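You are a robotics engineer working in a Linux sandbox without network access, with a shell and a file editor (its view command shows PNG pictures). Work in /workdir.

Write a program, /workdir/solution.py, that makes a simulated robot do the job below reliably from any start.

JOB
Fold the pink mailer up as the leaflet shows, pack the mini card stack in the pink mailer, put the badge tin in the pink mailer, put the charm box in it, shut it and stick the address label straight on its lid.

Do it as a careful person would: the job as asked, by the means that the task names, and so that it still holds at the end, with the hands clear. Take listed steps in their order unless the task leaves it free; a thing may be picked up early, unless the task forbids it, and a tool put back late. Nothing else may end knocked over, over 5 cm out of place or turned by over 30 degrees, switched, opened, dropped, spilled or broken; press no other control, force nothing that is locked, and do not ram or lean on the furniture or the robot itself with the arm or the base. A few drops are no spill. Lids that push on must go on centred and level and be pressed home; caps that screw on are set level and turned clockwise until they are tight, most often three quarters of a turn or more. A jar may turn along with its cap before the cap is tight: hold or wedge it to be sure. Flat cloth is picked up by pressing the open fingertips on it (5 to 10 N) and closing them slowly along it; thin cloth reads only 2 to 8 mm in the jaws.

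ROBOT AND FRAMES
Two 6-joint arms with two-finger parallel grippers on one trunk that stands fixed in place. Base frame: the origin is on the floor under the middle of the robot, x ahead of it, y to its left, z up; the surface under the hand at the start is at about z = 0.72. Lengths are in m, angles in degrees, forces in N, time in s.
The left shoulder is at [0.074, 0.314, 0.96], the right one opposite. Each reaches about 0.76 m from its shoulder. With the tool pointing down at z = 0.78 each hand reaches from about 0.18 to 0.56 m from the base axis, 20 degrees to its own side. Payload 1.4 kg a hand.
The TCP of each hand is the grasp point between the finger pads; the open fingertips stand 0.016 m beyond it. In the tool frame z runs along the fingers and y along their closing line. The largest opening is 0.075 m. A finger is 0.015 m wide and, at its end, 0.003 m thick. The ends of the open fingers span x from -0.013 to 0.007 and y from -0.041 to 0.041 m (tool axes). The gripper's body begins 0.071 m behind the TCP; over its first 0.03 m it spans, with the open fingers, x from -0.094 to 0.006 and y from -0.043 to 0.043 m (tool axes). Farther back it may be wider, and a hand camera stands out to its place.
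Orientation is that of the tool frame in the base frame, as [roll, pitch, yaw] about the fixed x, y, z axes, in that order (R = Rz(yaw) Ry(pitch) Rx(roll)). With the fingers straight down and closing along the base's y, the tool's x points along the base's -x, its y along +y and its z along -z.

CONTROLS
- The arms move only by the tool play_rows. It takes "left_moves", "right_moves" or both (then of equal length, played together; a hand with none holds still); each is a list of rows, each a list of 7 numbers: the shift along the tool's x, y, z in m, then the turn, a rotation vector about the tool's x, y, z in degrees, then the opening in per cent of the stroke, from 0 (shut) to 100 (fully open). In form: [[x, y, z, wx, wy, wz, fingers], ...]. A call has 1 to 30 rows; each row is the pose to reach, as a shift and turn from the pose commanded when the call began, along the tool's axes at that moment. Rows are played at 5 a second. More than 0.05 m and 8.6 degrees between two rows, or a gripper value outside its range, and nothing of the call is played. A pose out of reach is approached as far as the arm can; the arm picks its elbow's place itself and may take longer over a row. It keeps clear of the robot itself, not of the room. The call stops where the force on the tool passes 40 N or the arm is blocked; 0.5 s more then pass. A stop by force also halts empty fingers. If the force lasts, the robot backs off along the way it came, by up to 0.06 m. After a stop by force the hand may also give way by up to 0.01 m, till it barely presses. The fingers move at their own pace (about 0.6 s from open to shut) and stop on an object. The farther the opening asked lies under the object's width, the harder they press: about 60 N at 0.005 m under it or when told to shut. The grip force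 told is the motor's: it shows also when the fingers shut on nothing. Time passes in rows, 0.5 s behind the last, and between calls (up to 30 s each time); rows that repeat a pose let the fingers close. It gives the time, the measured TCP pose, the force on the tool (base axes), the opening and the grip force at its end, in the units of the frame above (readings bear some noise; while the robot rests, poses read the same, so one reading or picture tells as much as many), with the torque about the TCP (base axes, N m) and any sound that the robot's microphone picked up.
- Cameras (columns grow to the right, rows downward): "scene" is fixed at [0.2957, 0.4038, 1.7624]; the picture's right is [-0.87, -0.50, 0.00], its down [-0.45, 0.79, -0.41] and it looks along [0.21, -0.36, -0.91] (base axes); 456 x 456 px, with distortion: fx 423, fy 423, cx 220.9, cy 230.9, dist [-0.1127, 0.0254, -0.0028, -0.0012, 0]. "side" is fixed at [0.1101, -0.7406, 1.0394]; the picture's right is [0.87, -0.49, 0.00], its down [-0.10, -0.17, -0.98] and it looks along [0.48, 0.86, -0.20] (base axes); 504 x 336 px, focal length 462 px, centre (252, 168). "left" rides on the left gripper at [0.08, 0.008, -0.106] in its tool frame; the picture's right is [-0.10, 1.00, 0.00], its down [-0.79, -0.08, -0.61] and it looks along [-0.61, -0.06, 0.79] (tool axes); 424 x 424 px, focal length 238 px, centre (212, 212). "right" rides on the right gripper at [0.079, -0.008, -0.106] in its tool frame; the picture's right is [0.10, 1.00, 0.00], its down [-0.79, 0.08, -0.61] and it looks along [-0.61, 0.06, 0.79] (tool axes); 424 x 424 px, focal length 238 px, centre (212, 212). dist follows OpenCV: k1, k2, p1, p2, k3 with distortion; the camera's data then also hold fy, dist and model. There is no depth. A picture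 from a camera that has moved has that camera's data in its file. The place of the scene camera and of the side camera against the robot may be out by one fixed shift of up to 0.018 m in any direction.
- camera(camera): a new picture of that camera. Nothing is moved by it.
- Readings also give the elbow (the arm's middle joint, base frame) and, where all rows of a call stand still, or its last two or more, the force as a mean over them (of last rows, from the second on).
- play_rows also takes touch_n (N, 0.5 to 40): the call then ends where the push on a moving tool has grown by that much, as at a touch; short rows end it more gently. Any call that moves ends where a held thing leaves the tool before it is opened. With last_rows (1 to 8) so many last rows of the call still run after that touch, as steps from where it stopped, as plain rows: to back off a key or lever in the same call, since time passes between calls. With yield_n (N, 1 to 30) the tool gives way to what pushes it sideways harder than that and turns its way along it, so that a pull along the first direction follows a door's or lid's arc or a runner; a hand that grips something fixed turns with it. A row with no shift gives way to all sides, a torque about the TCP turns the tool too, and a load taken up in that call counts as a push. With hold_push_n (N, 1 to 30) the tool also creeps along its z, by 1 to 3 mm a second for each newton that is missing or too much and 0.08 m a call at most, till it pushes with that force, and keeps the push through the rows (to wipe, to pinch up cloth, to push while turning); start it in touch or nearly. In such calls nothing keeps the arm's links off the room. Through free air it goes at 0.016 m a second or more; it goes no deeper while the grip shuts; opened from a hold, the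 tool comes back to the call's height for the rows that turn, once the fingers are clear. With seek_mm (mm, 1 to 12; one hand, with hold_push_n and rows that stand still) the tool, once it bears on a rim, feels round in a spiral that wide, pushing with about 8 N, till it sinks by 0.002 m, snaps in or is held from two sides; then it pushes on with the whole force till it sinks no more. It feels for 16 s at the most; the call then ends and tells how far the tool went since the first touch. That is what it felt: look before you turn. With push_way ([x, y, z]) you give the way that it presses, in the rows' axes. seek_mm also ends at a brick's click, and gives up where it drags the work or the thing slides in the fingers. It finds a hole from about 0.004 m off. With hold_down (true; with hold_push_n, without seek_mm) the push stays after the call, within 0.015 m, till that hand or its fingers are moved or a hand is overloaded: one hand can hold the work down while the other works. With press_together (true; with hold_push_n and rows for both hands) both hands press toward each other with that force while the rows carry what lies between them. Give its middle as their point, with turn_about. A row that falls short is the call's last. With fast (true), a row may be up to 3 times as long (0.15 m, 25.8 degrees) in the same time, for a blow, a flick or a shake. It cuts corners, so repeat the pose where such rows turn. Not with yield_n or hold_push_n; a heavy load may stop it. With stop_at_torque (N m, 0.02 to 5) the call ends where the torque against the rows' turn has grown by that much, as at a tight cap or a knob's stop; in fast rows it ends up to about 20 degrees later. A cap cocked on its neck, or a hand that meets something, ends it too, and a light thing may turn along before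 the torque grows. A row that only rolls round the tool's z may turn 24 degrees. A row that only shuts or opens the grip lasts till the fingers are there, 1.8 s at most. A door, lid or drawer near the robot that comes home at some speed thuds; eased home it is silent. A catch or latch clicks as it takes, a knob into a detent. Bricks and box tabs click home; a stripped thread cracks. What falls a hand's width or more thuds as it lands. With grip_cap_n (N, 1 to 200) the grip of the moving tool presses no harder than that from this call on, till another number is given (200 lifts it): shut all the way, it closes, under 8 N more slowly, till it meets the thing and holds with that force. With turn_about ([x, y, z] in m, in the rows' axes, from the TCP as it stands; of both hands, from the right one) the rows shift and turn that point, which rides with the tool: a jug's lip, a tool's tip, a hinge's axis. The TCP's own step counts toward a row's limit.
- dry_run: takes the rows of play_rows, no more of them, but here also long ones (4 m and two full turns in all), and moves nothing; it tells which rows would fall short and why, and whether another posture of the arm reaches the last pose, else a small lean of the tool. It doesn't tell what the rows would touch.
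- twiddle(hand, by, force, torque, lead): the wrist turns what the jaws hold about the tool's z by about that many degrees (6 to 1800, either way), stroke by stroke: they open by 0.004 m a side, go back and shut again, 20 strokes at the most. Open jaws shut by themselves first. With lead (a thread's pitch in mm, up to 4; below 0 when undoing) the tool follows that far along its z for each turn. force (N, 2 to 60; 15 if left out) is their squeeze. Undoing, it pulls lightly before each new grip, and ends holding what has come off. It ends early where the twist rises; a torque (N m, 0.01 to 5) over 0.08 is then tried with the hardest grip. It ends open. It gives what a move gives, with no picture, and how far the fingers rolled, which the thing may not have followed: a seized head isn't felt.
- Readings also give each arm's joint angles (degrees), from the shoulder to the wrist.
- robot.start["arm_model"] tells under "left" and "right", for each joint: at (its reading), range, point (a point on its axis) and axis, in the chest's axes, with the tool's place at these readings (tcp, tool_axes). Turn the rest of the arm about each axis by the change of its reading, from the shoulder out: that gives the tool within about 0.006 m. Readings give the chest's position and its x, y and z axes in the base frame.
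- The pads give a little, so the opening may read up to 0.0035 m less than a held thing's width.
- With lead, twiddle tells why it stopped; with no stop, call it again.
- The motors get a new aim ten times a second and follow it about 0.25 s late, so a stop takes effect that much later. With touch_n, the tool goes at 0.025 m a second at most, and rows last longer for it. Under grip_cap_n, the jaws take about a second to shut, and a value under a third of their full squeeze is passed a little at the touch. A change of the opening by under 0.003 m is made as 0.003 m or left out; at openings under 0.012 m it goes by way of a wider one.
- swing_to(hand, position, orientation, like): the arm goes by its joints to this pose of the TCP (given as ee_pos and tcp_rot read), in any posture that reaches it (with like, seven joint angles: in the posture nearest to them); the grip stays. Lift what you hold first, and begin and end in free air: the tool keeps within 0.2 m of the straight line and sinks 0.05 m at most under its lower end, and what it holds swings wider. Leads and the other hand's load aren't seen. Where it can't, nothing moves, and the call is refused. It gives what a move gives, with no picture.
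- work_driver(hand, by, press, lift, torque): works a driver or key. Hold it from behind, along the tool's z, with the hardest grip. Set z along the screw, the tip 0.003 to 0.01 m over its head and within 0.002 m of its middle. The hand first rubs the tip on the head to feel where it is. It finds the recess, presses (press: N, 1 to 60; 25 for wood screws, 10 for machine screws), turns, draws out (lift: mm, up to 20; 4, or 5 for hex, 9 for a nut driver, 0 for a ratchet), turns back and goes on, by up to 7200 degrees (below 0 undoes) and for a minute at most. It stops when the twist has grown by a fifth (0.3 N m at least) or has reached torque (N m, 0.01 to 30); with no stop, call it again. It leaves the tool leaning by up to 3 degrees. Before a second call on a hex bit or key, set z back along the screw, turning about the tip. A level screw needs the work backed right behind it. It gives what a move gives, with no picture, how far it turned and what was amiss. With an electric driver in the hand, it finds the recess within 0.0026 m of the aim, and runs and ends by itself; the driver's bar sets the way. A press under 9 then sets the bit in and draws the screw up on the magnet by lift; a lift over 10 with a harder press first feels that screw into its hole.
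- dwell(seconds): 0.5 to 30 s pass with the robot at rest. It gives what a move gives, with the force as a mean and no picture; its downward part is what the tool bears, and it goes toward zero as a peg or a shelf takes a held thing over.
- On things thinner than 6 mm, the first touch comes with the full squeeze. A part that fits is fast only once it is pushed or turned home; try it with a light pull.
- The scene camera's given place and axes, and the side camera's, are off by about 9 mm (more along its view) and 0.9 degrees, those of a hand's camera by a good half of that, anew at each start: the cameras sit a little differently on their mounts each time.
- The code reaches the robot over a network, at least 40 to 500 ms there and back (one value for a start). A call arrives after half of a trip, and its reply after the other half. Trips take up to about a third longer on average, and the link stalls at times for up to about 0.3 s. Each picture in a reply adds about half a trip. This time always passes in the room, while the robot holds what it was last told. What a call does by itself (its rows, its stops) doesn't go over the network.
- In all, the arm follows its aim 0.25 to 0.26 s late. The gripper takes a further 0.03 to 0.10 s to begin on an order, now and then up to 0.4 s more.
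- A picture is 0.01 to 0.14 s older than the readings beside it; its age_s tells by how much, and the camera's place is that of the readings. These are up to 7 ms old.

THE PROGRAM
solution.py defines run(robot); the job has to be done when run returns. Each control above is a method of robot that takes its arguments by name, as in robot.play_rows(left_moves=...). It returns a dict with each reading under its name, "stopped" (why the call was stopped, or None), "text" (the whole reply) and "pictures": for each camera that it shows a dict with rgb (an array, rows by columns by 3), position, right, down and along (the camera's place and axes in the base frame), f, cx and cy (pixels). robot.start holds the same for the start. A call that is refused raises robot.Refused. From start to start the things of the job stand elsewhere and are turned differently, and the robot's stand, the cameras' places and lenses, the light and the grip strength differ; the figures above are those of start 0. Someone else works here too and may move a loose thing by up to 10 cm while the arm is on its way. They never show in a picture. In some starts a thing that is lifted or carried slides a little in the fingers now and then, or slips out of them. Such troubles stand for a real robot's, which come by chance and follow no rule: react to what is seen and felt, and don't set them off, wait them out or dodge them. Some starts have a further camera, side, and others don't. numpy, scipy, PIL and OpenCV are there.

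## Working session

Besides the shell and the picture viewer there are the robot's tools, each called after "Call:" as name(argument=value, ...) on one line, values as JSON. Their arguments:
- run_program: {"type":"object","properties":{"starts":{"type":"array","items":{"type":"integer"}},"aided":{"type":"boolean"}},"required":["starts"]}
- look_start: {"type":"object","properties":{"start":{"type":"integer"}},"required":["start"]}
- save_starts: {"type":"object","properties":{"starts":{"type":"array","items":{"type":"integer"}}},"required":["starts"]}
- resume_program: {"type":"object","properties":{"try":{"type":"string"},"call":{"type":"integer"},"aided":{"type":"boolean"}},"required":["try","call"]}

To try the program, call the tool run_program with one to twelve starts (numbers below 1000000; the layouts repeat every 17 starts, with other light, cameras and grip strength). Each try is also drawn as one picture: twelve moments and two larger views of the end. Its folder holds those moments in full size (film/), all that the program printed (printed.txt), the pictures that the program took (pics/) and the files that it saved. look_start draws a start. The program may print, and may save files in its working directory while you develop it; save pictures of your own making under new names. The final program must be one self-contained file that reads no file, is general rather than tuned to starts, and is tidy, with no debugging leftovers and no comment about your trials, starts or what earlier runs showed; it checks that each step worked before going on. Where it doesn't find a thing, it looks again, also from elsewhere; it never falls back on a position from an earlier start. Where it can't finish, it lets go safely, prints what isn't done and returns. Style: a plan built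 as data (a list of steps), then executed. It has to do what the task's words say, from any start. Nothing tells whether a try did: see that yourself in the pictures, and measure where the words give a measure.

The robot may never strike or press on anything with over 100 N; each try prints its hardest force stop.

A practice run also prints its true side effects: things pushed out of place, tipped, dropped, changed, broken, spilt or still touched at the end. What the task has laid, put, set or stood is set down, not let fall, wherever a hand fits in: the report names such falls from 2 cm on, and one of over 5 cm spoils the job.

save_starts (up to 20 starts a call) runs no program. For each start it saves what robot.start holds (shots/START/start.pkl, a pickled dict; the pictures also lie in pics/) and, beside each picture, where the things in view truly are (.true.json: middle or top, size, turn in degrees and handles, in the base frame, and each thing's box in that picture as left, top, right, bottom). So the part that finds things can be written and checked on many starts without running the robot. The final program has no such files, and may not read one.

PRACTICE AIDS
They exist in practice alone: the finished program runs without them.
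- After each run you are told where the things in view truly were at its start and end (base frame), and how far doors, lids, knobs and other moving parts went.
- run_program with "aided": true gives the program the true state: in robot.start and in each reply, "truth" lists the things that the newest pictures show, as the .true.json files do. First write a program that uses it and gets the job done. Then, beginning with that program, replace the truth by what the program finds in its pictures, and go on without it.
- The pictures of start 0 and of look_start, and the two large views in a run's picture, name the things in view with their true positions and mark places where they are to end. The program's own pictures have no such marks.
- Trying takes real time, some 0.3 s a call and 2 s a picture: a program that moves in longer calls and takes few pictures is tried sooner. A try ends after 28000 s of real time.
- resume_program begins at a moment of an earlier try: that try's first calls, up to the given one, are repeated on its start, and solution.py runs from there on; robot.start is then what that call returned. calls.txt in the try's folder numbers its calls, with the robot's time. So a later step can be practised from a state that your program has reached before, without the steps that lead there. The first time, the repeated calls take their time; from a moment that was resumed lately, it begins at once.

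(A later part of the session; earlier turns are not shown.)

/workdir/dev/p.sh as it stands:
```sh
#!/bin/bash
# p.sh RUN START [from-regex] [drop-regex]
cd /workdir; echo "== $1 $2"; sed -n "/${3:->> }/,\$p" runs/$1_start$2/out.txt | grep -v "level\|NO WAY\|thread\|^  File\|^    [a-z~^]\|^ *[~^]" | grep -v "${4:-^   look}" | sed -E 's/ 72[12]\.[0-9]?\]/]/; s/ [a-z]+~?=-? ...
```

```bash
cd /workdir; cat src/d_see.py
```

```text
# ---------------------------------------------------------------- seeing the mailer

COLOURS = {"pink": (190, 146, 158), "wood": (175, 155, 122), "white": (205, 205, 205), "paper": (160, 156, 150),
           "slate": (62, 66, 75), "blue": (55, 79, 110), "yellow": (195, 172, 68), "purple": (102, 70, 142),
           "teal": (50, 115, 118), "black": (32, 32, 33), "floor": (75, 58, 38), "red": (150, 85, 85),
           "lilac": (200, 170, 215)}


class Picture:
    """A picture, its camera's pose, and how pink each of its pixels is."""

    def __init__(self, data):
        self.rgb = np.asarray(data["rgb"], np.float32)
        self.focal, self.centre = vec(data["f"], data.get("fy", data["f"])), vec(data["cx"], data["cy"]) - 0.5
        self.distortion = np.zeros(5) if data.get("dist") is None else data["dist"]
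        self.pose = self.given = camera_pose(data)
        red, green, blue = np.moveaxis(cv2.GaussianBlur(self.rgb, (0, 0), 0.6), -1, 0)
        magenta = np.sqrt(red * blue) - green
        clear = (magenta > 0.12 * green + 3) & (red > blue) & (red > 70)
        self.pink = magenta / (np.median(magenta[clear]) if clear.sum() > 200 else 35)
        self.cast = np.median(self.rgb[clear], axis=0) / COLOURS["pink"] if clear.sum() > 200 else np.ones(3)
        dark = (red < 0.42 * np.percentile(red, 85)) & (self.pink < 0.4)
        self.hidden = cv2.dilate(cv2.morphologyEx(dark.astype(np.uint8), cv2.MORPH_OPEN, np.ones((6, 6))), np.ones((7, 7)))
        self.covered = np.pad(np.zeros(np.subtract(red.shape, 4), np.uint8), 2, constant_values=1)
        self.hidden |= self.covered

    @property
    def eye(self):
        return self.pose[:3, 3]

    def project(self, points):
        local = (points - self.eye) @ self.pose[:3, :3]
        x, y = np.moveaxis(np.clip(local[..., :2] / np.maximum(local[..., 2:], 1), -1.3, 1.3), -1, 0)
        k1, k2, p1, p2, k3 = self.distortion
        r = x * x + y * y
        radial = 1 + r * (k1 + r * (k2 + r * k3))
        return np.stack([x * radial + 2 * p1 * x * y + p2 * (r + 2 * x * x),
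                         y * radial + 2 * p2 * x * y + p1 * (r + 2 * y * y)], -1) * self.focal + self.centre

    def at(self, image, pixels, order=1):
        return map_coordinates(image, np.moveaxis(pixels[..., ::-1], -1, 0), order=order, mode="nearest")

    def hide(self, centres, radii):
        """Mark the pixels that these balls cover."""
        depths = (centres - self.eye) @ self.pose[:3, 2]
        for pixel, radius, depth in zip(self.project(centres), radii, depths):
            if depth > 1.5 * radius + 20:
                cv2.circle(self.covered, tuple(int(round(p)) for p in pixel), int(self.focal[0] * (radius + 2) / depth + 1), 1, -1)
        self.hidden |= self.covered


def card_model():
    """Points along all panels' outlines with their outward directions, and the planes that bound each panel."""
    owners, points, outward, planes = [], [], [], np.tile(vec(0, 0, 0, -1), (len(PANELS), 10, 1))
    for index, panel in enumerate(PANELS.values()):
        planes[index, :2] = (0, 0, 1, -CARD / 2), (0, 0, -1, -CARD / 2)
        for k, (a, b) in enumerate(zip(panel.outline, np.roll(panel.outline, -1, 0))):
            normal = np.r_[unit(b - a)[::-1] * (1, -1), 0]
            planes[index, 2 + k] = np.r_[normal, -normal[:2] @ a]
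            count = int(np.linalg.norm(b - a) / 5)
            for share in (np.arange(count) + 0.5) / max(count, 1):
                owners.append(index), points.append(np.r_[a + (b - a) * share, 0]), outward.append(normal)
    return np.array(owners), np.array(points), np.array(outward), planes


OWNERS, OUTLINE, OUTWARD, PLANES = card_model()


def carried_by(hinge):
    """The panels that turn with a hinge."""
    names = [hinge]
    for name, panel in PANELS.items():
        names += [name] * (panel.parent in names)
    return names


CARRIED = {hinge: np.isin(list(PANELS), carried_by(hinge)) for hinge in PANELS}
Edges = namedtuple("Edges", "owners points outward pixels normals slopes")


def first_hits(frames, eye, points):
    """For the lines of sight through points: the panel met first (-1 for none), and whether on one of its faces."""
    planes = (PLANES @ inv(frames)).reshape(-1, 4).astype(np.float32)
    rates = ((points - eye).astype(np.float32) @ planes[:, :3].T).reshape(-1, *PLANES.shape[:2])
    rates[np.abs(rates) < 1e-6] = 1e-6
    crossings = -(planes @ np.r_[eye, 1].astype(np.float32)).reshape(PLANES.shape[:2]) / rates
    entries, exits = np.where(rates < 0, crossings, 0), np.where(rates > 0, crossings, np.inf).min(-1)
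    depths = entries.max(-1)
    depths[depths >= exits] = np.inf
    panels, rays = depths.argmin(1), np.arange(len(points))
    met = np.isfinite(depths[rays, panels])
    return np.where(met, panels, -1), met & (entries[rays, panels].argmax(-1) < 2)


def visible_edges(picture, mailer, among=slice(None)):
    """The points at which a pink face should border on something else in a picture."""
    frames = np.array(list(mailer.frames().values()))
    owners, own = OWNERS[among], frames[OWNERS[among]]
    points = own[:, :3, 3] + np.einsum("nij,nj->ni", own[:, :3, :3], OUTLINE[among])
    outward = np.einsum("nij,nj->ni", own[:, :3, :3], OUTWARD[among])
    points += own[:, :3, 2] * CARD / 2 * np.sign(((picture.eye - points) * own[:, :3, 2]).sum(1))[:, None]
    pixels = picture.project(points)
    rates = np.stack([picture.project(points + step) - pixels for step in np.eye(3)], -1)
    along = np.einsum("nij,nj->ni", rates, np.cross(own[:, :3, 2], outward))
    normals = unit(along[:, ::-1] * (1, -1) + 1e-9)
    slopes = np.einsum("ni,nij->nj", normals, rates)
    scale = (slopes * outward).sum(1, keepdims=True)
    edges = Edges(owners, points, outward, pixels, normals * np.sign(scale), slopes * np.sign(scale))
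    keep = np.flatnonzero((picture.at(picture.hidden, pixels, 0) == 0) & (np.abs(scale[:, 0]) > 0.15) & (np.linalg.norm(along, axis=1) > 0.15))
    step = outward[keep] / np.abs(scale[keep])
    keep = keep[(seen := ~first_hits(frames, picture.eye, points[keep] + 2.4 * step)[1])]
    inside, face = first_hits(frames, picture.eye, points[keep] - 2 * step[seen])
    return Edges(*[field[keep[face & (inside == owners[keep])]] for field in edges])


def edge_offsets(picture, edges, reach):
    """How far outward of each expected edge the pink ends in the picture, and how clearly."""
    steps = np.arange(-reach - 2, reach + 2.1, 0.5)
    pixels = edges.pixels[:, None] + steps[:, None] * edges.normals[:, None]
    pink = picture.at(picture.pink, pixels)
    capped = np.clip(pink, 0, 0.8) / 0.8
    clearness = (capped[:, :-8] + capped[:, 1:-7] + capped[:, 2:-6]) / 3 - np.minimum(capped[:, 6:-2], capped[:, 8:])
    fall = pink[:, 2:-6] - pink[:, 6:-2]
    rating = np.clip(clearness, 0, 1) * np.clip(fall, 0, 1.5) * np.exp(-(steps[4:-4] / reach) ** 2) * (picture.at(picture.hidden, pixels[:, 4:-4], 0) == 0)
    rows, best = np.arange(len(pink)), np.clip(rating.argmax(1), 1, len(steps) - 10)
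    before, peak, after = (fall[rows, best + k] for k in (-1, 0, 1))
    offsets = steps[4 + best] + np.clip(0.25 * (after - before) / np.maximum(2 * peak - before - after, 1e-3), -0.75, 0.75)
    return offsets, np.clip(clearness[rows, best], 0, 1) * (rating[rows, best] > 0.03)


def agreement(picture, mailer, among=slice(None), reach=2.5):
    """For each edge point that should be in view, how well the picture bears it out (0 to 1)."""
    offsets, clearness = edge_offsets(picture, visible_edges(picture, mailer, among), reach)
    return np.clip(clearness / 0.6, 0, 1) / (1 + (offsets / (0.7 * reach)) ** 4)


def scan(picture, pose, ranges, steps, radius, template):
    """The pose, within ranges of x, y and heading, at which a template's points meet the highest values.

    For each step's size the template gives images, points in the thing's frame, and their weights.
    """
    scale = picture.focal[0] / np.linalg.norm(picture.eye - pose[:3, 3])
    for step in steps:
        sizes = vec(step, step, np.degrees(step / radius))
        x, y, heading = grid(*[np.arange(-n, n + 1) * size for n, size in zip(np.ceil(ranges / sizes), sizes)])
        poses, ratings = pose @ shift(x, y) @ turn(2, heading), 0
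        for image, points, weights in template(step):
            blurred = cv2.GaussianBlur(image, (0, 0), max(0.5 * step * scale, 0.6))
            ratings += np.concatenate([picture.at(blurred, picture.project(apply(part, points)), int(step * scale < 1.5)) @ weights
                                       for part in np.array_split(poses, len(poses) // 2000 + 1)])
        pose, ranges = poses[ratings.argmax()], 1.4 * sizes * (np.asarray(ranges) > 0)
    return pose


def search(picture, mailer, distance, angle):
    """The mailer moved over the table, by up to this distance and angle, to where its outline suits the picture best."""
    pink = np.where(picture.hidden, 0.5, np.clip(picture.pink * 2 - 0.5, 0, 1)).astype(np.float32)
    frames = np.array(list(mailer.frames().values()))
    points = frames[OWNERS, :3, 3] + np.einsum("nij,nj->ni", frames[OWNERS, :3, :3], OUTLINE)
    outward = np.einsum("nij,nj->ni", frames[OWNERS, :3, :3], OUTWARD)
    rim = np.flatnonzero(first_hits(frames, picture.eye, points + 10 * outward)[0] < 0)
    rim = rim[::len(rim) // 120 + 1]
    pairs = apply(inv(mailer.pose), np.concatenate([points[rim] - 9 * outward[rim], points[rim] + 9 * outward[rim]]))
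    return mailer.folded({}, scan(picture, mailer.pose, (distance, distance, angle), (14, 6, 2.5), 170,
                                  lambda step: [(pink, pairs, np.repeat([1, -1], len(rim)))]))


def fit(picture, mailer, spread, hinges, reaches=(10, 7, 5, 4, 3, 3), start=None):
    """The mailer adjusted to a picture's edges, and the information that these hold on its pose and the named hinges.

    `spread` tells how unsure its pose is (shifts and turns in its own frame), `hinges` how unsure each angle.
    """
    weights, state = np.r_[spread, list(hinges.values())] ** -2.0, start or mailer
    for reach in reaches:
        edges, frames = visible_edges(picture, state), state.frames()
        offsets, clearness = edge_offsets(picture, edges, reach)
        turning = [np.radians(np.cross(edges.points - frame[:3, 3], edges.slopes) @ frame[:3, :3])
                   for frame in [state.pose] + [frames[name] for name in hinges]]
        rates = np.column_stack([edges.slopes @ state.pose[:3, :3], turning[0]]
                                + [-rate[:, 1] * CARRIED[name][edges.owners] for name, rate in zip(hinges, turning[1:])])
        known = np.r_[six_of(inv(mailer.pose) @ state.pose), [state.angles[name] - mailer.angles[name] for name in hinges]]
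        change = np.zeros(len(weights))
        for tolerance in np.linspace(reach, max(reach / 4, 0.8), 5):
            trust = 0.4 * clearness ** 2 / (1 + ((offsets - rates @ change) / tolerance) ** 2) ** 2
            information = rates.T @ (trust[:, None] * rates)
            change = np.linalg.solve(information + np.diag(weights), rates.T @ (trust * offsets) - weights * known)
        state = state.folded({name: state.angles[name] + step for name, step in zip(hinges, change[6:])}, state.pose @ pose_of(change[:6]))
    return state, information


# ---------------------------------------------------------------- calibrating

ARM_SPREAD = np.repeat(vec(2, 2, 10, 1, 6, 0.6), 3)
SCENE_SPREAD = np.repeat(vec(14, 1.0), 3)
HAND_JITTER = np.repeat(vec(0.7, 0.2), 3)
SEEN_FINGERTIPS = vec((4.7, -39.2, 14.8), (4.7, 39.2, 14.8))
LINE_OF_SIGHT = unit(vec(-0.3, 0, 1))
Sighting = namedtuple("Sighting", "side picture joints mailer weight")


def photograph(cell, side=None):
    """A picture of one hand's camera or of the scene camera, with the camera's calibrated pose and the arms marked."""
    name = SIDE.get(side, "scene")
    for _ in range(4 if side else 0):
        before = cell.arms[side].reading
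        cell.wait(0.5)
        if np.abs(cell.arms[side].reading - before).max() < 1:
            break
    picture = Picture(cell.call("camera", camera=name)["pictures"][name])
    picture.cast = cell.casts.setdefault(name, picture.cast)
    picture.pose = cell.arms[side].pose @ cell.arms[side].true_lens() if side else picture.given @ pose_of(cell.scene_error)
    if side:
        burden = cell.arms[side].burden
        picture.hide(apply(cell.arms[side].pose, burden[None, :3]), burden[3:])
    for other in set(SIDE) - {side}:
        arm = cell.arms[other]
        links = arm.true_links(arm.joints)
        picture.hide(*arm.balls(links, arm.width))
        for a, b in zip(links[1:3], links[2:4]):
            picture.hide(np.linspace(a[:3, 3], b[:3, 3], 10), np.full(10, 35))
    return picture


def viewing(cell, side, point, distances, attitudes, cost=0.0):
    """The best of the poses in which a hand's camera sees a point from one of these distances, clear of the fingers."""
    lens = cell.arms[side].lens[:3, 3]
    poses = np.concatenate([placed(attitudes, point, lens + distance * LINE_OF_SIGHT) for distance in distances])
    cost = (cost + np.zeros((len(distances), len(attitudes))) + np.arange(len(distances))[:, None]).ravel()
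    return cell.choose(side, [Stage(poses, OPEN, cell.mailer, (), cost), Stage(shift(z=-35) @ poses, OPEN, cell.mailer)])[0].poses


def fingertip_pixels(pictures, arm):
    """Where the open fingers end in a hand's pictures; they are what stays dark in all of them."""
    light = np.percentile([picture.rgb.max(2) for picture in pictures], 75, axis=0).astype(np.float32)
    found = []
    for u, v in pictures[0].project(apply(pictures[0].pose @ inv(arm.lens), SEEN_FINGERTIPS)).astype(int) - 45:
        window = cv2.resize(light[v:v + 100, u:u + 90], None, fx=4, fy=4)
        labels = cv2.connectedComponents((window < (np.percentile(window, 2) + np.median(window[:200])) / 2).astype(np.uint8))[1]
        rows, columns = np.nonzero(labels == np.bincount(labels[-1], minlength=2)[1:].argmax() + 1)
        if not len(rows) or rows.min() == 0:
            raise Trouble(f"the {arm.name} hand's fingertips are not seen")
        found.append((u + (columns[rows < rows.min() + 5].mean() + 0.5) / 4 - 0.5, v + rows.min() / 4 - 0.5))
    return np.array(found)


def sight(cell, side):
    """How the flat mailer lies before a camera, and how much that finding counts; None if it is not made out."""
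    picture = photograph(cell, side)
    mailer, information = fit(picture, cell.mailer, (40, 40, 20, 4, 4, 8), {}, (16, 12, 9, 6, 4, 3, 2, 2), search(picture, cell.mailer, 42, 9))
    borne_out = agreement(picture, mailer)
    if borne_out.sum() < 35 or borne_out.mean() < 0.7:
        return None
    doubt = inv(information + 1e-4 * np.eye(6))
    if side:
        tool = inv(mailer.pose) @ cell.arms[side].pose
        lever = np.transpose([six_of(tool @ pose_of(step) @ inv(tool)) for step in np.diag(HAND_JITTER)])
        doubt += lever @ lever.T
    return Sighting(side, picture, side and cell.arms[side].joints, inv(picture.pose) @ mailer.pose, inv(np.linalg.cholesky(doubt)))


def explain(cell, sightings, fingertips):
    """Adjust the arms, the cameras and the mailer's place to all sightings; tells how badly each is then met."""
    def misfits(values):
        cell.arms[LEFT].errors, cell.arms[RIGHT].errors, cell.scene_error, place = np.split(values, (18, 36, 42))
        cell.mailer = Mailer(flat_pose(*place))
        cameras = {None: iter([s.picture.given @ pose_of(cell.scene_error) for s in sightings if not s.side])}
        for side in {s.side for s in sightings} - {None}:
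            arm = cell.arms[side]
            cameras[side] = iter(arm.true_links(np.array([s.joints for s in sightings if s.side == side]))[-1] @ arm.true_lens())
        parts = [s.weight @ six_of(inv(next(cameras[s.side]) @ s.mailer) @ cell.mailer.pose) for s in sightings]
        for side, (picture, pixels) in fingertips.items():
            seen = picture.project(apply(picture.pose @ inv(cell.arms[side].true_lens()), SEEN_FINGERTIPS))
            parts.append((seen - pixels).ravel() / 0.5)
        return np.concatenate(parts + [values[:42] / np.r_[ARM_SPREAD, ARM_SPREAD, SCENE_SPREAD]])

    start = np.r_[cell.arms[LEFT].errors, cell.arms[RIGHT].errors, cell.scene_error, cell.mailer.pose[:2, 3], heading_of(cell.mailer.pose)]
    best = least_squares(misfits, start, loss="soft_l1", f_scale=2.5, x_scale="jac", max_nfev=8).x
    return np.linalg.norm(misfits(best)[:6 * len(sightings)].reshape(-1, 6), axis=1)


def varied_views(cell, side, count):
    """Poses for looking at the flat mailer whose joint angles differ as much as they can."""
    attitudes = ATTITUDES[-ATTITUDES[:, 2, 2] > cos(50)]
    lens = cell.arms[side].lens[:3, 3]
    poses = np.concatenate([placed(attitudes, apply(cell.mailer.pose, vec(x, side * y, 0)), lens + 250 * LINE_OF_SIGHT)
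                            for x, y in ((-40, 0), (0, 90), (60, 0), (110, 40))])
    joints, cost = cell.rate(side, Stage(poses, OPEN, cell.mailer))
    good = np.flatnonzero(cost + cell.rate(side, Stage(shift(z=-45) @ poses, OPEN, cell.mailer))[1] < 1)
    if len(good) < count:
        raise Trouble(f"the {SIDE[side]} hand cannot get a view of the mailer")
    chosen = [good[np.linalg.norm(joints[good] - np.median(joints[good], axis=0), axis=1).argmin()]]
    while len(chosen) < count:
        chosen.append(good[np.linalg.norm((joints[good, None] - joints[chosen]) * (1, 1, 1, 1, 1, 0.6), axis=2).min(1).argmax()])
    return poses[chosen[:1] + sorted(chosen[1:], key=lambda i: joints[i, 5])]


def calibrate(cell):
    """Find the flat mailer and, by looking at it from many sides, the errors of the arms and of the cameras."""
    for side, arm in cell.arms.items():
        arm.errors, cell.scene_error = np.zeros(18), np.zeros(6)
        cell.park(side)
    cell.mailer = search(photograph(cell), Mailer(flat_pose(360, -90, 0)), 240, 54)
    sightings, fingertips = [sight(cell, None)], {}
    if sightings[0] is None:
        raise Trouble("the flat mailer is not seen")
    for side in SIDE:
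        for pose in varied_views(cell, side, 7):
            cell.travel(side, pose, OPEN)
            sightings += filter(None, [sight(cell, side)])
            misfits = explain(cell, sightings, fingertips)
        pictures = [s.picture for s in sightings if s.side == side]
        if len(pictures) < 5:
            raise Trouble(f"the {SIDE[side]} camera has too few good views of the mailer")
        fingertips[side] = pictures[0], fingertip_pixels(pictures, cell.arms[side])
        cell.park(side)
    misfits = explain(cell, sightings + list(filter(None, [sight(cell, None)])), fingertips)
    say("   misfits", misfits)
    if np.sort(misfits)[-2] > 6 or misfits[[0, -1]].max() > 6:
        raise Trouble("the pictures of the mailer do not agree")


# ---------------------------------------------------------------- following the mailer

def support(picture, mailer):
    return (agreement(picture, mailer, reach=3) - 0.4).sum()


def swept(picture, mailer, paths):
    """Of several ways in which the mailer may be folded, the one that the picture bears out best; a great change needs good grounds."""
    def merit(angles):
        change = max((abs(angle - mailer.angles[name]) for name, angle in angles.items()), default=0)
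        return support(picture, mailer.folded(angles)) - min(change / 4, 4)

    return mailer.folded(max([{}] + paths, key=merit))


def span(hinge, low, high):
    """Angles of a hinge between two bounds, in steps that suit the length of what it carries."""
    step = 2 if hinge in ("back wall", "lid") or "outer" in hinge else 3.5
    return [{hinge: angle} for angle in np.arange(low, high + 1, step)]


def follow_mailer(picture, mailer, choices, moved, height):
    """The mailer as a picture shows it, how well it does, and how unsure the pose and the angles then are."""
    hinges = {name: 0.7 + angle / 25 for name, angle in list(mailer.angles.items())[1:] if angle > 2}
    hinges.update({name: 6 for paths in choices for name in paths[0]})

    def fitted(far):
        spread = np.r_[far, far, height, height / 3, height / 3, far / 2]
        state = fit(picture, search(picture, mailer, far, far / 3) if far > 10 else mailer, spread, hinges, (10, 7, 5))[0]
        for paths in choices:
            state = swept(picture, state, paths)
        guess = mailer.folded({name: state.angles[name] for paths in choices for name in paths[0]})
        state, information = fit(picture, guess, spread, hinges, (5, 4, 3, 3), state)
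        doubts = np.sqrt(np.diag(inv(information + np.diag(np.r_[spread, list(hinges.values())] ** -2.0))))
        return state, agreement(picture, state), dict(zip(hinges, doubts[6:]), pose=np.linalg.norm(doubts[[0, 1, 5]]))

    near, far = fitted(3.0), fitted(moved)
    return far if support(picture, far[0]) > support(picture, near[0]) + 5 else near


def take_in(cell, picture, guess, choices, moved, height):
    """Bring the model of the mailer up to date with a picture, if that bears it out; tells whether it does."""
    state, borne_out, doubts = follow_mailer(picture, guess, choices, moved, height)
    cell.looked(picture, state, borne_out, doubts)
    if borne_out.sum() > 0.52 * len(borne_out) + 5:
        cell.mailer = state
    return cell.mailer is state


def look(cell, side=None, choices=(), moved=14.0):
    """Bring the model of the mailer up to date with a new picture, and give that picture.

    `choices` are lists of ways in which parts of it may be folded. If it is not where it was, it is looked for.
    """
    picture = photograph(cell, side)
    if not take_in(cell, picture, cell.mailer, choices, moved, 3.0 if side else 0.7):
        scene = photograph(cell) if side else picture
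        if not any(take_in(cell, scene, guess, choices, 14.0, 0.7) for guess in (cell.mailer, search(scene, cell.mailer, 130, 36))):
            raise Trouble("the mailer is not made out")
        if side:
            take_in(cell, picture, cell.mailer, choices, 8.0, 3.0)
    return picture


def overlooking(cell, side, point, distances, toward=(0, 0, -1)):
    """A pose from which a hand's camera looks at a point, as nearly in this direction as there is room."""
    sights = ATTITUDES[:, :3, :3] @ LINE_OF_SIGHT @ unit(vec(*toward))
    return viewing(cell, side, point, distances, ATTITUDES[sights > cos(45)], 60 * (1 - sights[sights > cos(45)]))


def overviews(cell):
    """Pictures of the table: first the scene camera's, then those of the hands' cameras from several places."""
    for side in SIDE:
        cell.park(side)
    yield photograph(cell)
    for side in SIDE:
        for y in (400, 200, 0):
            cell.travel(side, overlooking(cell, side, vec(430, side * y, TABLE), (320, 280), (0.3, 0, -1)), OPEN)
            yield photograph(cell, side)
        cell.park(side)
```

```bash
cd /workdir; for s in 2 5 7 9 16 18 6 8 13 12 14 15; do echo "=== $s"; awk '/>> loosen the front/{f=1} />> loosen the left/{f=0} f' runs/050_start$s/out.txt | grep -E " in | up |thread" | sed -E 's/ lag \[[^]]*\]//; s/\| \[[^]]*\] [-0-9.]+ [0-9]+//; s/ +/ /g' | cut -c1-150 | awk -v n=$( [ $s = 2 -o $s = 15 ] && echo 4 || echo 7) 'NR<=n'; done; echo; awk '/>> loosen the front/{f=1} />> loosen the left/{f=0} f' runs/050_start15/out.txt | grep -E " in | up |thread" | sed -E 's/ lag \[[^]]*\]//; s/\| \[[^]]*\] [-0-9.]+ [0-9]+//; s/ +/ /g' | cut -c1-150 | tail -8; grep -h "^G" runs/050_start{2,15,5,6}/out.txt
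```

```text
=== 2
 thread right 0.1s room 8 effort 1 {} -90/79/10 -92/149/20
 thread right 0.2s room 8 effort 1 {} -90/79/10 -92/149/20
#78 t135 in 56 13 tip[-79. 57.4 5.8] err[0.4 7.5 2.8] F[-3.2 -2.3 25.2] w60.8 
#80 t137 up tip[-72. 59.2 27.1] err[-3.6 9.2 2.2] F[ 1.9 -0.9 18.4] w55.9 
=== 5
 thread right 0.1s room 7 effort 1 {} 90/-1/2 90/-180/17
 thread right 0.2s room 7 effort 1 {} 90/-1/2 90/-180/17
#85 t152 in 56 13 tip[-80.5 22.3 -0.4] err[ 1. -1.9 -0.3] F[ 0.8 1.9 20.6] w67.0 
#87 t154 up tip[-76.4 20.8 19.9] err[-5.7 -4.1 -2.9] F[-1.3 0.5 15.9] w53.7 fw=7.9
#97 t165 in 55 13 tip[-80.5 23.4 -0.8] err[ 0.9 -0.9 0. ] F[-0.2 2.8 24.1] w67.0 fw=7.9
#99 t167 up tip[-79.2 21.7 21.3] err[-9.2 -3.1 -0.2] F[-0.8 0.9 15.7] w58.7 fw=45
#109 t178 in 53 13 tip[-81.4 23. -0.4] err[ 0.1 -1.3 -0.4] F[ 0.4 1.5 21.3] w63.1 fw=16
=== 7
 thread right 0.1s room 19 effort 0 {} -90/3/2 -90/180/17
 thread right 0.1s room 19 effort 0 {} -90/3/2 -90/180/17
#71 t144 in 56 13 tip[-78.5 -47.3 1.3] err[3. 2.5 0. ] F[-0.4 -1.8 19.3] w68.0 
#73 t146 up tip[-74.8 -47.2 22.5] err[-4.1 2.8 -1.7] F[ 0.2 -0.3 14.2] w54.7 fw=7.4
#83 t158 in 55 13 tip[-80.6 -48.2 0.1] err[ 0.9 1.6 -0.2] F[ 2.4 -0.9 19.8] w67.7 row=0.5 fw=7.3
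#85 t160 up tip[-78. -46.8 23.5] err[-7.8 3.2 0.6] F[-1.2 -0.5 15. ] w58.7 row=0.6 fw=44
#95 t172 in 53 13 tip[-77.7 -47.6 0.7] err[3.8 2.2 0.5] F[-0.4 -0.9 19.2] w66.6 row=0.8 fw=16
=== 9
 thread right 0.1s room 15 effort 1 {} 90/8/2 90/179/18
 thread right 0.2s room 15 effort 1 {} 90/8/2 90/179/18
#75 t150 in 56 13 tip[-80.2 -28.8 -0.2] err[ 1.6 -3.3 0. ] F[ 0.6 0.8 21.4] w67.8 
#77 t152 up tip[-76.9 -30.9 20.8] err[-6.1 -5.9 -1.9] F[ 0.2 -0.8 14.4] w57.9 fw=10
#87 t165 in 55 13 tip[-80.8 -28.2 -1.8] err[ 0.9 -2.8 -0.5] F[ 1.1 1.9 18.7] w67.5 fw=10
#89 t167 up tip[-78.1 -29.9 20.9] err[-7.8 -4.8 -0.4] F[ 4. 1.6 15.3] w58.2 fw=47
#99 t180 in 53 13 tip[-79.3 -29.1 -2.2] err[ 2.4 -3.6 -0.5] F[-1.2 0.6 20.4] w64.3 row=0.5 fw=19
=== 16
 thread right 0.1s room 22 effort 0 {'beam': (-1, 3)} -90/4/2 -90/180/17
 thread right 0.2s room 22 effort 0 {'beam': (-1, 3)} -90/4/2 -90/180/17
 thread right 0.4s room 26 effort 0 {} 48/-72/12
 thread right 0.1s room 24 effort 1 {} -90/84/20 -93/130/26
 thread right 0.1s room 24 effort 1 {} -90/84/20 -93/130/26
#86 t156 in 55 13 tip[-79.4 -23.5 4.8] err[1. 1.4 0.2] F[-1.3 -1.1 17.7] w67.2 fw=1.2
#88 t158 up tip[-72.5 -23.8 25.1] err[-3.6 1.2 -1.7] F[-2.1 -0.9 13.1] w56.9 fw=7.9
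=== 18
 thread right 0.1s room 9 effort 2 {} -89/87/30 -95/118/34
 thread right 0.1s room 9 effort 2 {} -89/87/30 -95/118/34
#80 t169 in 56 13 tip[-82.6 53.3 8.4] err[-1.8 3.3 0.4] F[ 1.5 -2.3 12.3] w63.1 
#82 t171 up tip[-78.6 53.6 26.9] err[-9.7 3.6 -3.4] F[-0.2 1.2 13.7] w55.9 
#92 t185 in 55 15 tip[-82.3 52.8 7.9] err[-1.5 2.8 0.4] F[ 0.9 -0.1 13.1] w66.0 
#94 t187 up tip[-77.8 54.2 26. ] err[-9. 4.2 -3.7] F[-1.7 0.9 16.7] w55.6 
#104 t201 in 55 15 tip[-83.4 52.9 7.8] err[-2.6 2.9 0.1] F[-0.7 -1.5 18.1] w63.1 fw=0.8
=== 6
 thread right 0.2s room 7 effort 2 {} -90/84/20 -93/129/26
 thread right 0.2s room 7 effort 2 {} -90/84/20 -93/129/26
#85 t184 in 56 13 tip[-81.1 -20.9 4.3] err[ 0.4 3.9 -0.2] F[-0.3 -1.7 15.3] w65.7 
#87 t186 up tip[-78.8 -20.7 24. ] err[-9.3 4.3 -2.9] F[-1.2 -1.6 13.5] w54.9 fw=5.6
#97 t200 in 55 13 tip[-81.2 -21.4 3.8] err[ 0.3 3.4 -0.1] F[ 0.9 -1.6 17.1] w67.9 fw=5.7
#99 t202 up tip[-79.1 -21.1 25.7] err[-10. 3.8 -0.5] F[-3.1 -0.3 15.8] w58.2 fw=45
#109 t215 in 53 13 tip[-82.7 -21.9 3.5] err[-1.2 3. 0.1] F[ 1.8 -1.6 16.7] w67.3 fw=17
=== 8
 thread right 0.1s room 13 effort 0 {} -90/-2/2 -90/-180/17
 thread right 0.2s room 13 effort 0 {} -90/-2/2 -90/-180/17
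#104 t201 in 56 13 tip[-80.1 -47.2 1. ] err[0.7 2.7 0.1] F[ 1.7 0.1 18.6] w68.5 
#106 t203 up tip[-75. -46.4 22.4] err[-4.5 3.6 -1.3] F[-1.2 0.4 14.1] w55.8 fw=8.3 row=0.5
#116 t215 in 55 13 tip[-79.1 -48.1 0.5] err[1.7 1.8 0.3] F[-1.7 0.1 23. ] w66.5 fw=8.2 row=0.9
#118 t217 up tip[-78.7 -45.8 23.4] err[-8.6 4.2 0.8] F[-1.5 -0.7 14.3] w58.5 fw=44 row=0.6
#129 t230 in 53 13 tip[-76.8 -47.3 0.8] err[ 4.1 2.6 -0. ] F[-2.4 -1.2 20.6] w64.3 fw=16 row=0.6
=== 13
 thread right 0.1s room 15 effort 0 {} -90/0/2 -90/180/17
 thread right 0.2s room 15 effort 0 {} -90/0/2 -90/180/17
#91 t194 in 56 13 tip[-81.3 -46.9 0. ] err[ 0.4 2.5 -0.3] F[ 1.9 -0.4 20.3] w67.1 
#93 t196 up tip[-75.9 -45.8 21.7] err[-5.1 4.2 -1.5] F[ 1.2 -0.2 14.3] w57.7 fw=8.6
#103 t211 in 55 13 tip[-79.9 -47.7 -0.5] err[1.8 1.7 0.2] F[ 0.6 -1.1 19.4] w67.1 fw=8.6
#105 t213 up tip[-78.4 -46.2 22.3] err[-8.2 3.7 0.6] F[-0.7 0.8 15.5] w58.8 fw=46
#115 t228 in 53 13 tip[-80.9 -48.2 -1.1] err[ 0.7 1.3 -0.7] F[ 0.2 -2.4 22.8] w64.2 row=0.5 fw=18
=== 12
 thread right 0.1s room 8 effort 2 {} -90/85/20 -93/129/26
 thread right 0.1s room 8 effort 2 {} -90/85/20 -93/129/26
#76 t138 in 56 13 tip[-81.4 53.6 3.9] err[1. 3.5 0.4] F[ 0.9 -2.5 21. ] w68.3 
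#78 t140 up tip[-77. 51.7 23.5] err[-7.5 1.7 -2.6] F[-0.7 -1.1 15.6] w55.5 fw=7.3
#88 t151 in 55 13 tip[-82.3 54.8 5.4] err[0. 4.7 0.8] F[ 1.7 0.1 17. ] w64.5 fw=7.6
#90 t153 up tip[-79.9 55.9 25.1] err[-10.9 5.9 -1.7] F[-0.9 -0.6 14.7] w56.4 fw=7.5
#100 t164 in 55 15 tip[-83.9 55.3 5. ] err[-1.5 5.2 0.3] F[ 0.9 -2. 17.2] w65.3 fw=7.6
=== 14
 thread right 0.1s room 8 effort 1 {} -90/-2/2 -90/-180/17
 thread right 0.1s room 8 effort 1 {} -90/-2/2 -90/-180/17
#90 t182 in 56 13 tip[-82.5 -45.9 2. ] err[-1.4 4. -0.3] F[ 1.2 -1.1 18.7] w66.2 
#92 t184 up tip[-80. -47.6 23. ] err[-9.4 2.4 -2.2] F[-0.8 -0.5 13.4] w56.6 fw=7.4
#102 t196 in 55 13 tip[-80.6 -48.6 0.7] err[ 0.4 1.3 -0.7] F[ 2.2 -2.2 22.1] w68.2 fw=7.3
#104 t198 up tip[-78.6 -49.8 23.5] err[-8.4 0.2 -0.3] F[ 0.4 -0.5 15.8] w59.0 fw=40
#114 t210 in 54 13 tip[-82. -47.9 0.6] err[-0.9 1.9 -0.6] F[ 0.7 -0.4 22.4] w66.1 fw=14 row=0.6
=== 15
 thread right 0.1s room 3 effort 5 {} -89/87/31 -95/117/35
 thread right 0.1s room 3 effort 5 {} -89/87/31 -95/117/35
#90 t169 in 56 13 tip[-82.8 52.2 6.9] err[-2.4 2.2 0. ] F[-0.5 -0.6 15.6] w62.0 
#92 t171 up tip[-77.2 54.8 26.2] err[-8.3 4.8 -3. ] F[-2.3 1.6 15.6] w54.6 

#234 t337 up tip[-78.8 55.2 26.5] err[-10. 5.2 -1.4] F[-1.5 2.3 16.7] w57.1 fw=3.9
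 thread right 0.2s room 15 effort 0 {} -32/88/12
 thread right 0.1s room 6 effort 2 {} -90/84/20 -93/129/26
 thread right 0.1s room 6 effort 2 {} -90/84/20 -93/129/26
#255 t364 in 55 13 tip[-79.8 51.9 5.5] err[0.5 2. 0.2] F[-0.6 -1.8 15.3] w67.8 fw=4.3
#257 t366 up tip[-79.6 53.9 26.7] err[-10.6 3.9 -0.7] F[-1.4 -1.2 15.8] w58.2 fw=44
#267 t377 in 53 13 tip[-82.1 51.1 6. ] err[-1.9 1.2 0.8] F[-1.3 -1.9 14.1] w61.0 fw=17
#269 t379 up tip[-79.3 53.2 26.7] err[-11.8 3.2 0.4] F[-1.9 -1.1 15.6] w56.4 fw=57
G [13.5 -5.9  0.   0.   0.   0.2]
G [0.  2.7 0.  0.  0.  0.8]
G [-1.4 -4.6  0.   0.   0.  -1. ]
G [-9.7  0.2  0.   0.   0.   0.5]
```

```bash
cd /workdir; W=150 dev/p.sh 050 9 '>> raise the left outer' | head -28; W=150 dev/p.sh 050 8 '>> raise the left outer' | head -18;  W=150 dev/p.sh 050 6 '>> raise the left outer' | head -9; for s in 9 8 18 6 5 12 14 13 7; do awk '/>> raise the left outer/{f=1} />> straighten/{f=0} f' runs/050_start$s/out.txt | grep thread | head -3 | cut -c1-150 | sed "s/^/$s /"; done
```

```text
== 050 9
>> raise the left outer wall
#367 t857 lifted tip[-77.7 -31.8 109.2] err[-1.4 -3.1 -0.9] F[2.7 0.8 -1.1] w2.6 | [375. -96. 768.] 10.0 22 rbe=85 bw=76 rfe=86 fw=55 lfe=94
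#369 t860 under tip[-24.4 194.2 40.2] err[-2.3 0.8 -0.9] F[0.4 1.6 2.1] w0.0 | [373. -97. 765.] 10.0 25 rbe=85 rfe=86 fw=52 lbe=82 low=-2.8 lfe=94
#371 t864 down tip[-65.9 -27.4 45.1] err[2.1 0.6 5.8] F[-1.1 -2. 20.4] w2.6 | [378. -94.] 10.0 0 rbe=85 bw=76 rfe=86 fw=89 lbe=82 lfe=94
#373 t868 up tip[-22.2 97.6 112.7] err[-0.2 -1.2 -0.3] F[-0.1 1.7 1.9] w0.0 | [378. -94.] 10.0 0 rbe=85 bw=76 rfe=86 fw=89 lbe=82 lfe=94
 TROUBLE it has not come out as it should
#379 t884 then | [378. -94.] 10.0 0 rbe=85 bw=76 l=-16 rfe=86 fw=89 lfe=94
 RESCUE {'fw': (92, 82.0)}
>> raise the left outer wall
#396 t922 lifted tip[-74.1 -32.4 110.3] err[-2.8 -2.1 -1.8] F[1.1 -0.5 -0.6] w2.6 | [374. -98. 769.] 9.0 22 rbe=84 bw=75 rfe=85 fw=55 lfe=93
#398 t925 under tip[-24.5 194.3 40.7] err[-2.5 0.9 -0.5] F[-1. 2.1 2.4] w0.0 | [372. -99. 766.] 9.0 25 rbe=84 rfe=85 fw=52 lbe=82 low=-3.1 lfe=93
#400 t929 down tip[-60.8 -29.2 45. ] err[1.6 0.8 4.8] F[0.3 -2.1 21.3] w2.6 | [379. -97.] 9.0 0 rbe=84 bw=76 rfe=85 fw=89 lbe=82 lfe=93
#402 t934 up tip[-24.1 97.3 113.3] err[-2.1 -1.4 0.2] F[-1. 0.9 1.2] w0.0 | [379. -97.] 9.0 0 rbe=84 bw=76 rfe=85 fw=89 lbe=82 lfe=93
 TROUBLE it has not come out as it should
#408 t950 then | [379. -96.] 9.0 0 rbe=84 bw=76 l=-16 rfe=85 fw=89 lfe=93
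>> raise the left outer wall
#425 t988 lifted tip[-69.7 -34.8 110.8] err[-2.4 -2.4 -1.9] F[3.1 -0.4 -2. ] w2.6 | [372. -99. 768.] 9.0 23 rbe=84 bw=75 rfe=76 fw=55 lfe=93
#427 t991 under tip[-24.3 194.7 40.8] err[-2.3 1.3 -0.3] F[0.4 1.1 1.7] w0.0 | [372. -100. 765.] 9.0 25 rbe=84 rfe=76 fw=53 lbe=82 low=-3.1 lfe=93
#429 t995 down tip[-59.1 -32.9 44.8] err[0.2 -1.2 4.7] F[-2.3 -1.7 20.5] w2.6 | [377. -99.] 8.0 0 rbe=84 bw=75 rfe=76 fw=89 lbe=82 lfe=93
#431 t1000 up tip[-22.4 97.9 114.5] err[-0.4 -0.8 1.5] F[-1.9 1.7 1.8] w0.0 | [377. -99.] 8.0 0 rbe=84 bw=75 rfe=76 fw=89 lbe=82 lfe=93
 RESCUE {'rfe': (85, 75.2)}
 TROUBLE it has not come out as it should
#438 t1017 then | [377. -98.] 8.0 0 rbe=84 bw=75 l=-16 rfe=75 fw=89 lfe=93
#443 t1029 END | [376. -98.] 10.0 0 rbe=84 rfe=76
UNDONE 14 raise the left outer wall
== 050 8
>> raise the left outer wall
#417 t910 lifted tip[-71.7 -27.7 115.1] err[-3.3 -1. -0.3] F[2.4 0.4 -0.8] w2.5 | [398. -194. 770.] -5.0 22 fw=55 rfe=86 lfe=93 bw=68 rbe=92
#419 t913 under tip[-22. 194.3 41.3] err[0.1 1. 0.1] F[0.1 1.4 1.7] w0.0 | [396. -194. 766.] -5.0 26 fw=51 rfe=86 lfe=93 rbe=92 low=-3.7 lbe=89
#421 t917 down tip[-60.9 -22.8 49.4] err[-1.1 3.3 6.4] F[-2.3 -0.2 22.6] w2.5 | [401. -191. ] -5.0 0 fw=90 rfe=86 lfe=93 bw=69 rbe=92 lbe=89
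#423 t921 up tip[-23.9 97.2 114.9] err[-1.8 -1.1 1.9] F[-3.4 2.1 3. ] w0.0 | [401. -191. ] -5.0 0 fw=90 rfe=86 lfe=93 bw=69 rbe=92 lbe=89 llw=-6.9
 TROUBLE it has not come out as it should
#429 t936 then | [402. -191. ] -5.0 0 fw=90 rfe=86 lfe=93 bw=69 rbe=92 lbe=89 llw=-6.9
>> raise the left outer wall
#446 t973 lifted tip[-70.2 -30.2 114.3] err[-2.6 1.6 0.9] F[3.2 -0.5 -2. ] w2.5 | [398. -193. 771.] -5.0 21 fw=55 rfe=85 lfe=92 bw=70 rbe=92
#448 t975 under tip[-24.9 194.8 36.2] err[-2.8 0.9 -3.7] F[0.5 0.6 -0.1] w0.0 | [398. -203. 764.] -6.0 24 fw=54 rfe=85 lfe=92 rbe=92 low=-3.1 lbe=89
#450 t979 down tip[-58.5 -27.4 48. ] err[0.5 3.8 7.2] F[-0.6 -0.1 20.8] w2.5 | [402. -192. ] -5.0 0 fw=88 rfe=85 lfe=92 bw=71 rbe=92 lbe=89
#452 t984 up tip[-24.1 97.4 113.8] err[-1.9 -1.4 0.8] F[-2.7 2.4 1.3] w0.0 | [402. -192. ] -5.0 0 fw=88 rfe=85 lfe=92 bw=71 rbe=92 lbe=89 llw=-7.1
 TROUBLE it has not come out as it should
#459 t1000 then | [402. -192. ] -5.0 0 fw=88 rfe=84 lfe=92 bw=71 rbe=92 lbe=89 llw=-7.1
>> raise the left outer wall
 RESCUE {'rfe': (86, 70.4)}
#476 t1036 lifted tip[-65.8 -30.4 113.1] err[-1.7 -0.1 -0.3] F[2.1 -0.4 -2. ] w2.5 | [399. -194. 772.] -5.0 21 fw=56 rfe=70 lfe=92 bw=71 rbe=91
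== 050 6
>> raise the left outer wall
#382 t908 lifted tip[-63.7 -33.1 112.9] err[-0.6 -1.4 -2.1] F[2. 1. -0.9] w2.5 | [401. -53. 775.] 5.0 21 rfe=93 fw=56 rbe=90 bw=70 lfe=92
#384 t911 under tip[-21.2 195.5 38.5] err[1. 2. -2.2] F[-0.3 3. 2.6] w0.0 | [403. -59. 772.] 4.0 21 rfe=93 fw=56 rbe=90 bw=70 lfe=92 low=2.0
#386 t915 down tip[-51. -29.5 42. ] err[4. 1.9 0.5] F[0.7 -0.5 18.8] w2.5 | [406. -51.] 4.0 0 rfe=93 fw=88 rbe=90 bw=71 lfe=92 low=16 liw=7.0 lwt=7.8
#388 t920 up tip[-22.3 99.2 113.6] err[-0.1 0.1 0.7] F[1. 0.9 -1.4] w0.0 | [406. -51.] 5.0 0 rfe=93 fw=88 rbe=90 lfe=92 low=79 liw=6.7 lwt=7.5 lbe=89 
#394 t936 done | [406. -51.] 5.0 0 rfe=93 fw=88 rbe=90 bw=71 lfe=92 llw=-2.7
CHECKPOINT #395 t938 raise the left outer wall
>> straighten the back wall
9    thread left 0.2s room 7 effort 3 {} -10/-90/70 -20/-90/70
9    thread right 0.1s room 24 effort 4 {} -90/87/30 -90/87/30
9    thread left 0.1s room 15 effort 0 {} 51/-69/12
8    thread left 0.3s room 8 effort 3 {} -10/-90/70 0/-90/70
8    thread right 0.2s room 26 effort 4 {} -89/87/30 -89/87/30
8    thread left 0.1s room 10 effort 1 {'other arm': (-2, 1)} 65/-55/24
18    thread left 0.4s room 8 effort 4 {'mailer': (-1, 2)} -2/-75/70 0/-75/70
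18    thread right 0.2s room 10 effort 4 {} -90/88/30 -90/88/30
18    thread left 0.3s room 18 effort 0 {} 60/-60/12
6    thread left 0.3s room 7 effort 3 {'mailer': (-1, 2)} 6/-75/70 0/-75/70
6    thread right 0.1s room 9 effort 5 {} -90/85/20 -90/85/20
6    thread left 0.1s room 21 effort 0 {} 55/-65/12
5    thread left 0.2s room 7 effort 3 {} 6/-90/70 0/-90/70
5    thread right 0.1s room 20 effort 4 {} -90/84/20 -90/84/20
5    thread left 0.1s room 18 effort 0 {} 50/-70/12
12    thread left 0.3s room 8 effort 5 {} -2/-90/66 0/-98/60
12    thread right 0.2s room 38 effort 7 {} 90/85/20 90/85/20
12    thread left 0.1s room 35 effort 2 {} 45/-85/24
14    thread left 0.3s room 11 effort 5 {'mailer': (-2, 2)} 6/-70/66 0/-75/70
14    thread right 0.1s room 15 effort 6 {} 91/87/40 91/87/40
14    thread left 0.2s room 32 effort 0 {} 41/-59/12
13    thread left 0.3s room 18 effort 4 {'mailer': (-1, 2)} -2/-75/66 0/-75/70
13    thread right 0.1s room 26 effort 4 {} -90/86/20 -90/86/20
13    thread left 0.1s room 8 effort 0 {} 55/-65/12
7    thread left 0.3s room 12 effort 5 {'badge tin': (-1, 2), 'mailer': (-2, 1)} -18/-85/62 -20/-90/70
7    thread right 0.1s room 19 effort 4 {} -90/85/20 -90/85/20
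7    thread left 0.1s room 13 effort 0 {} 54/-66/12
```

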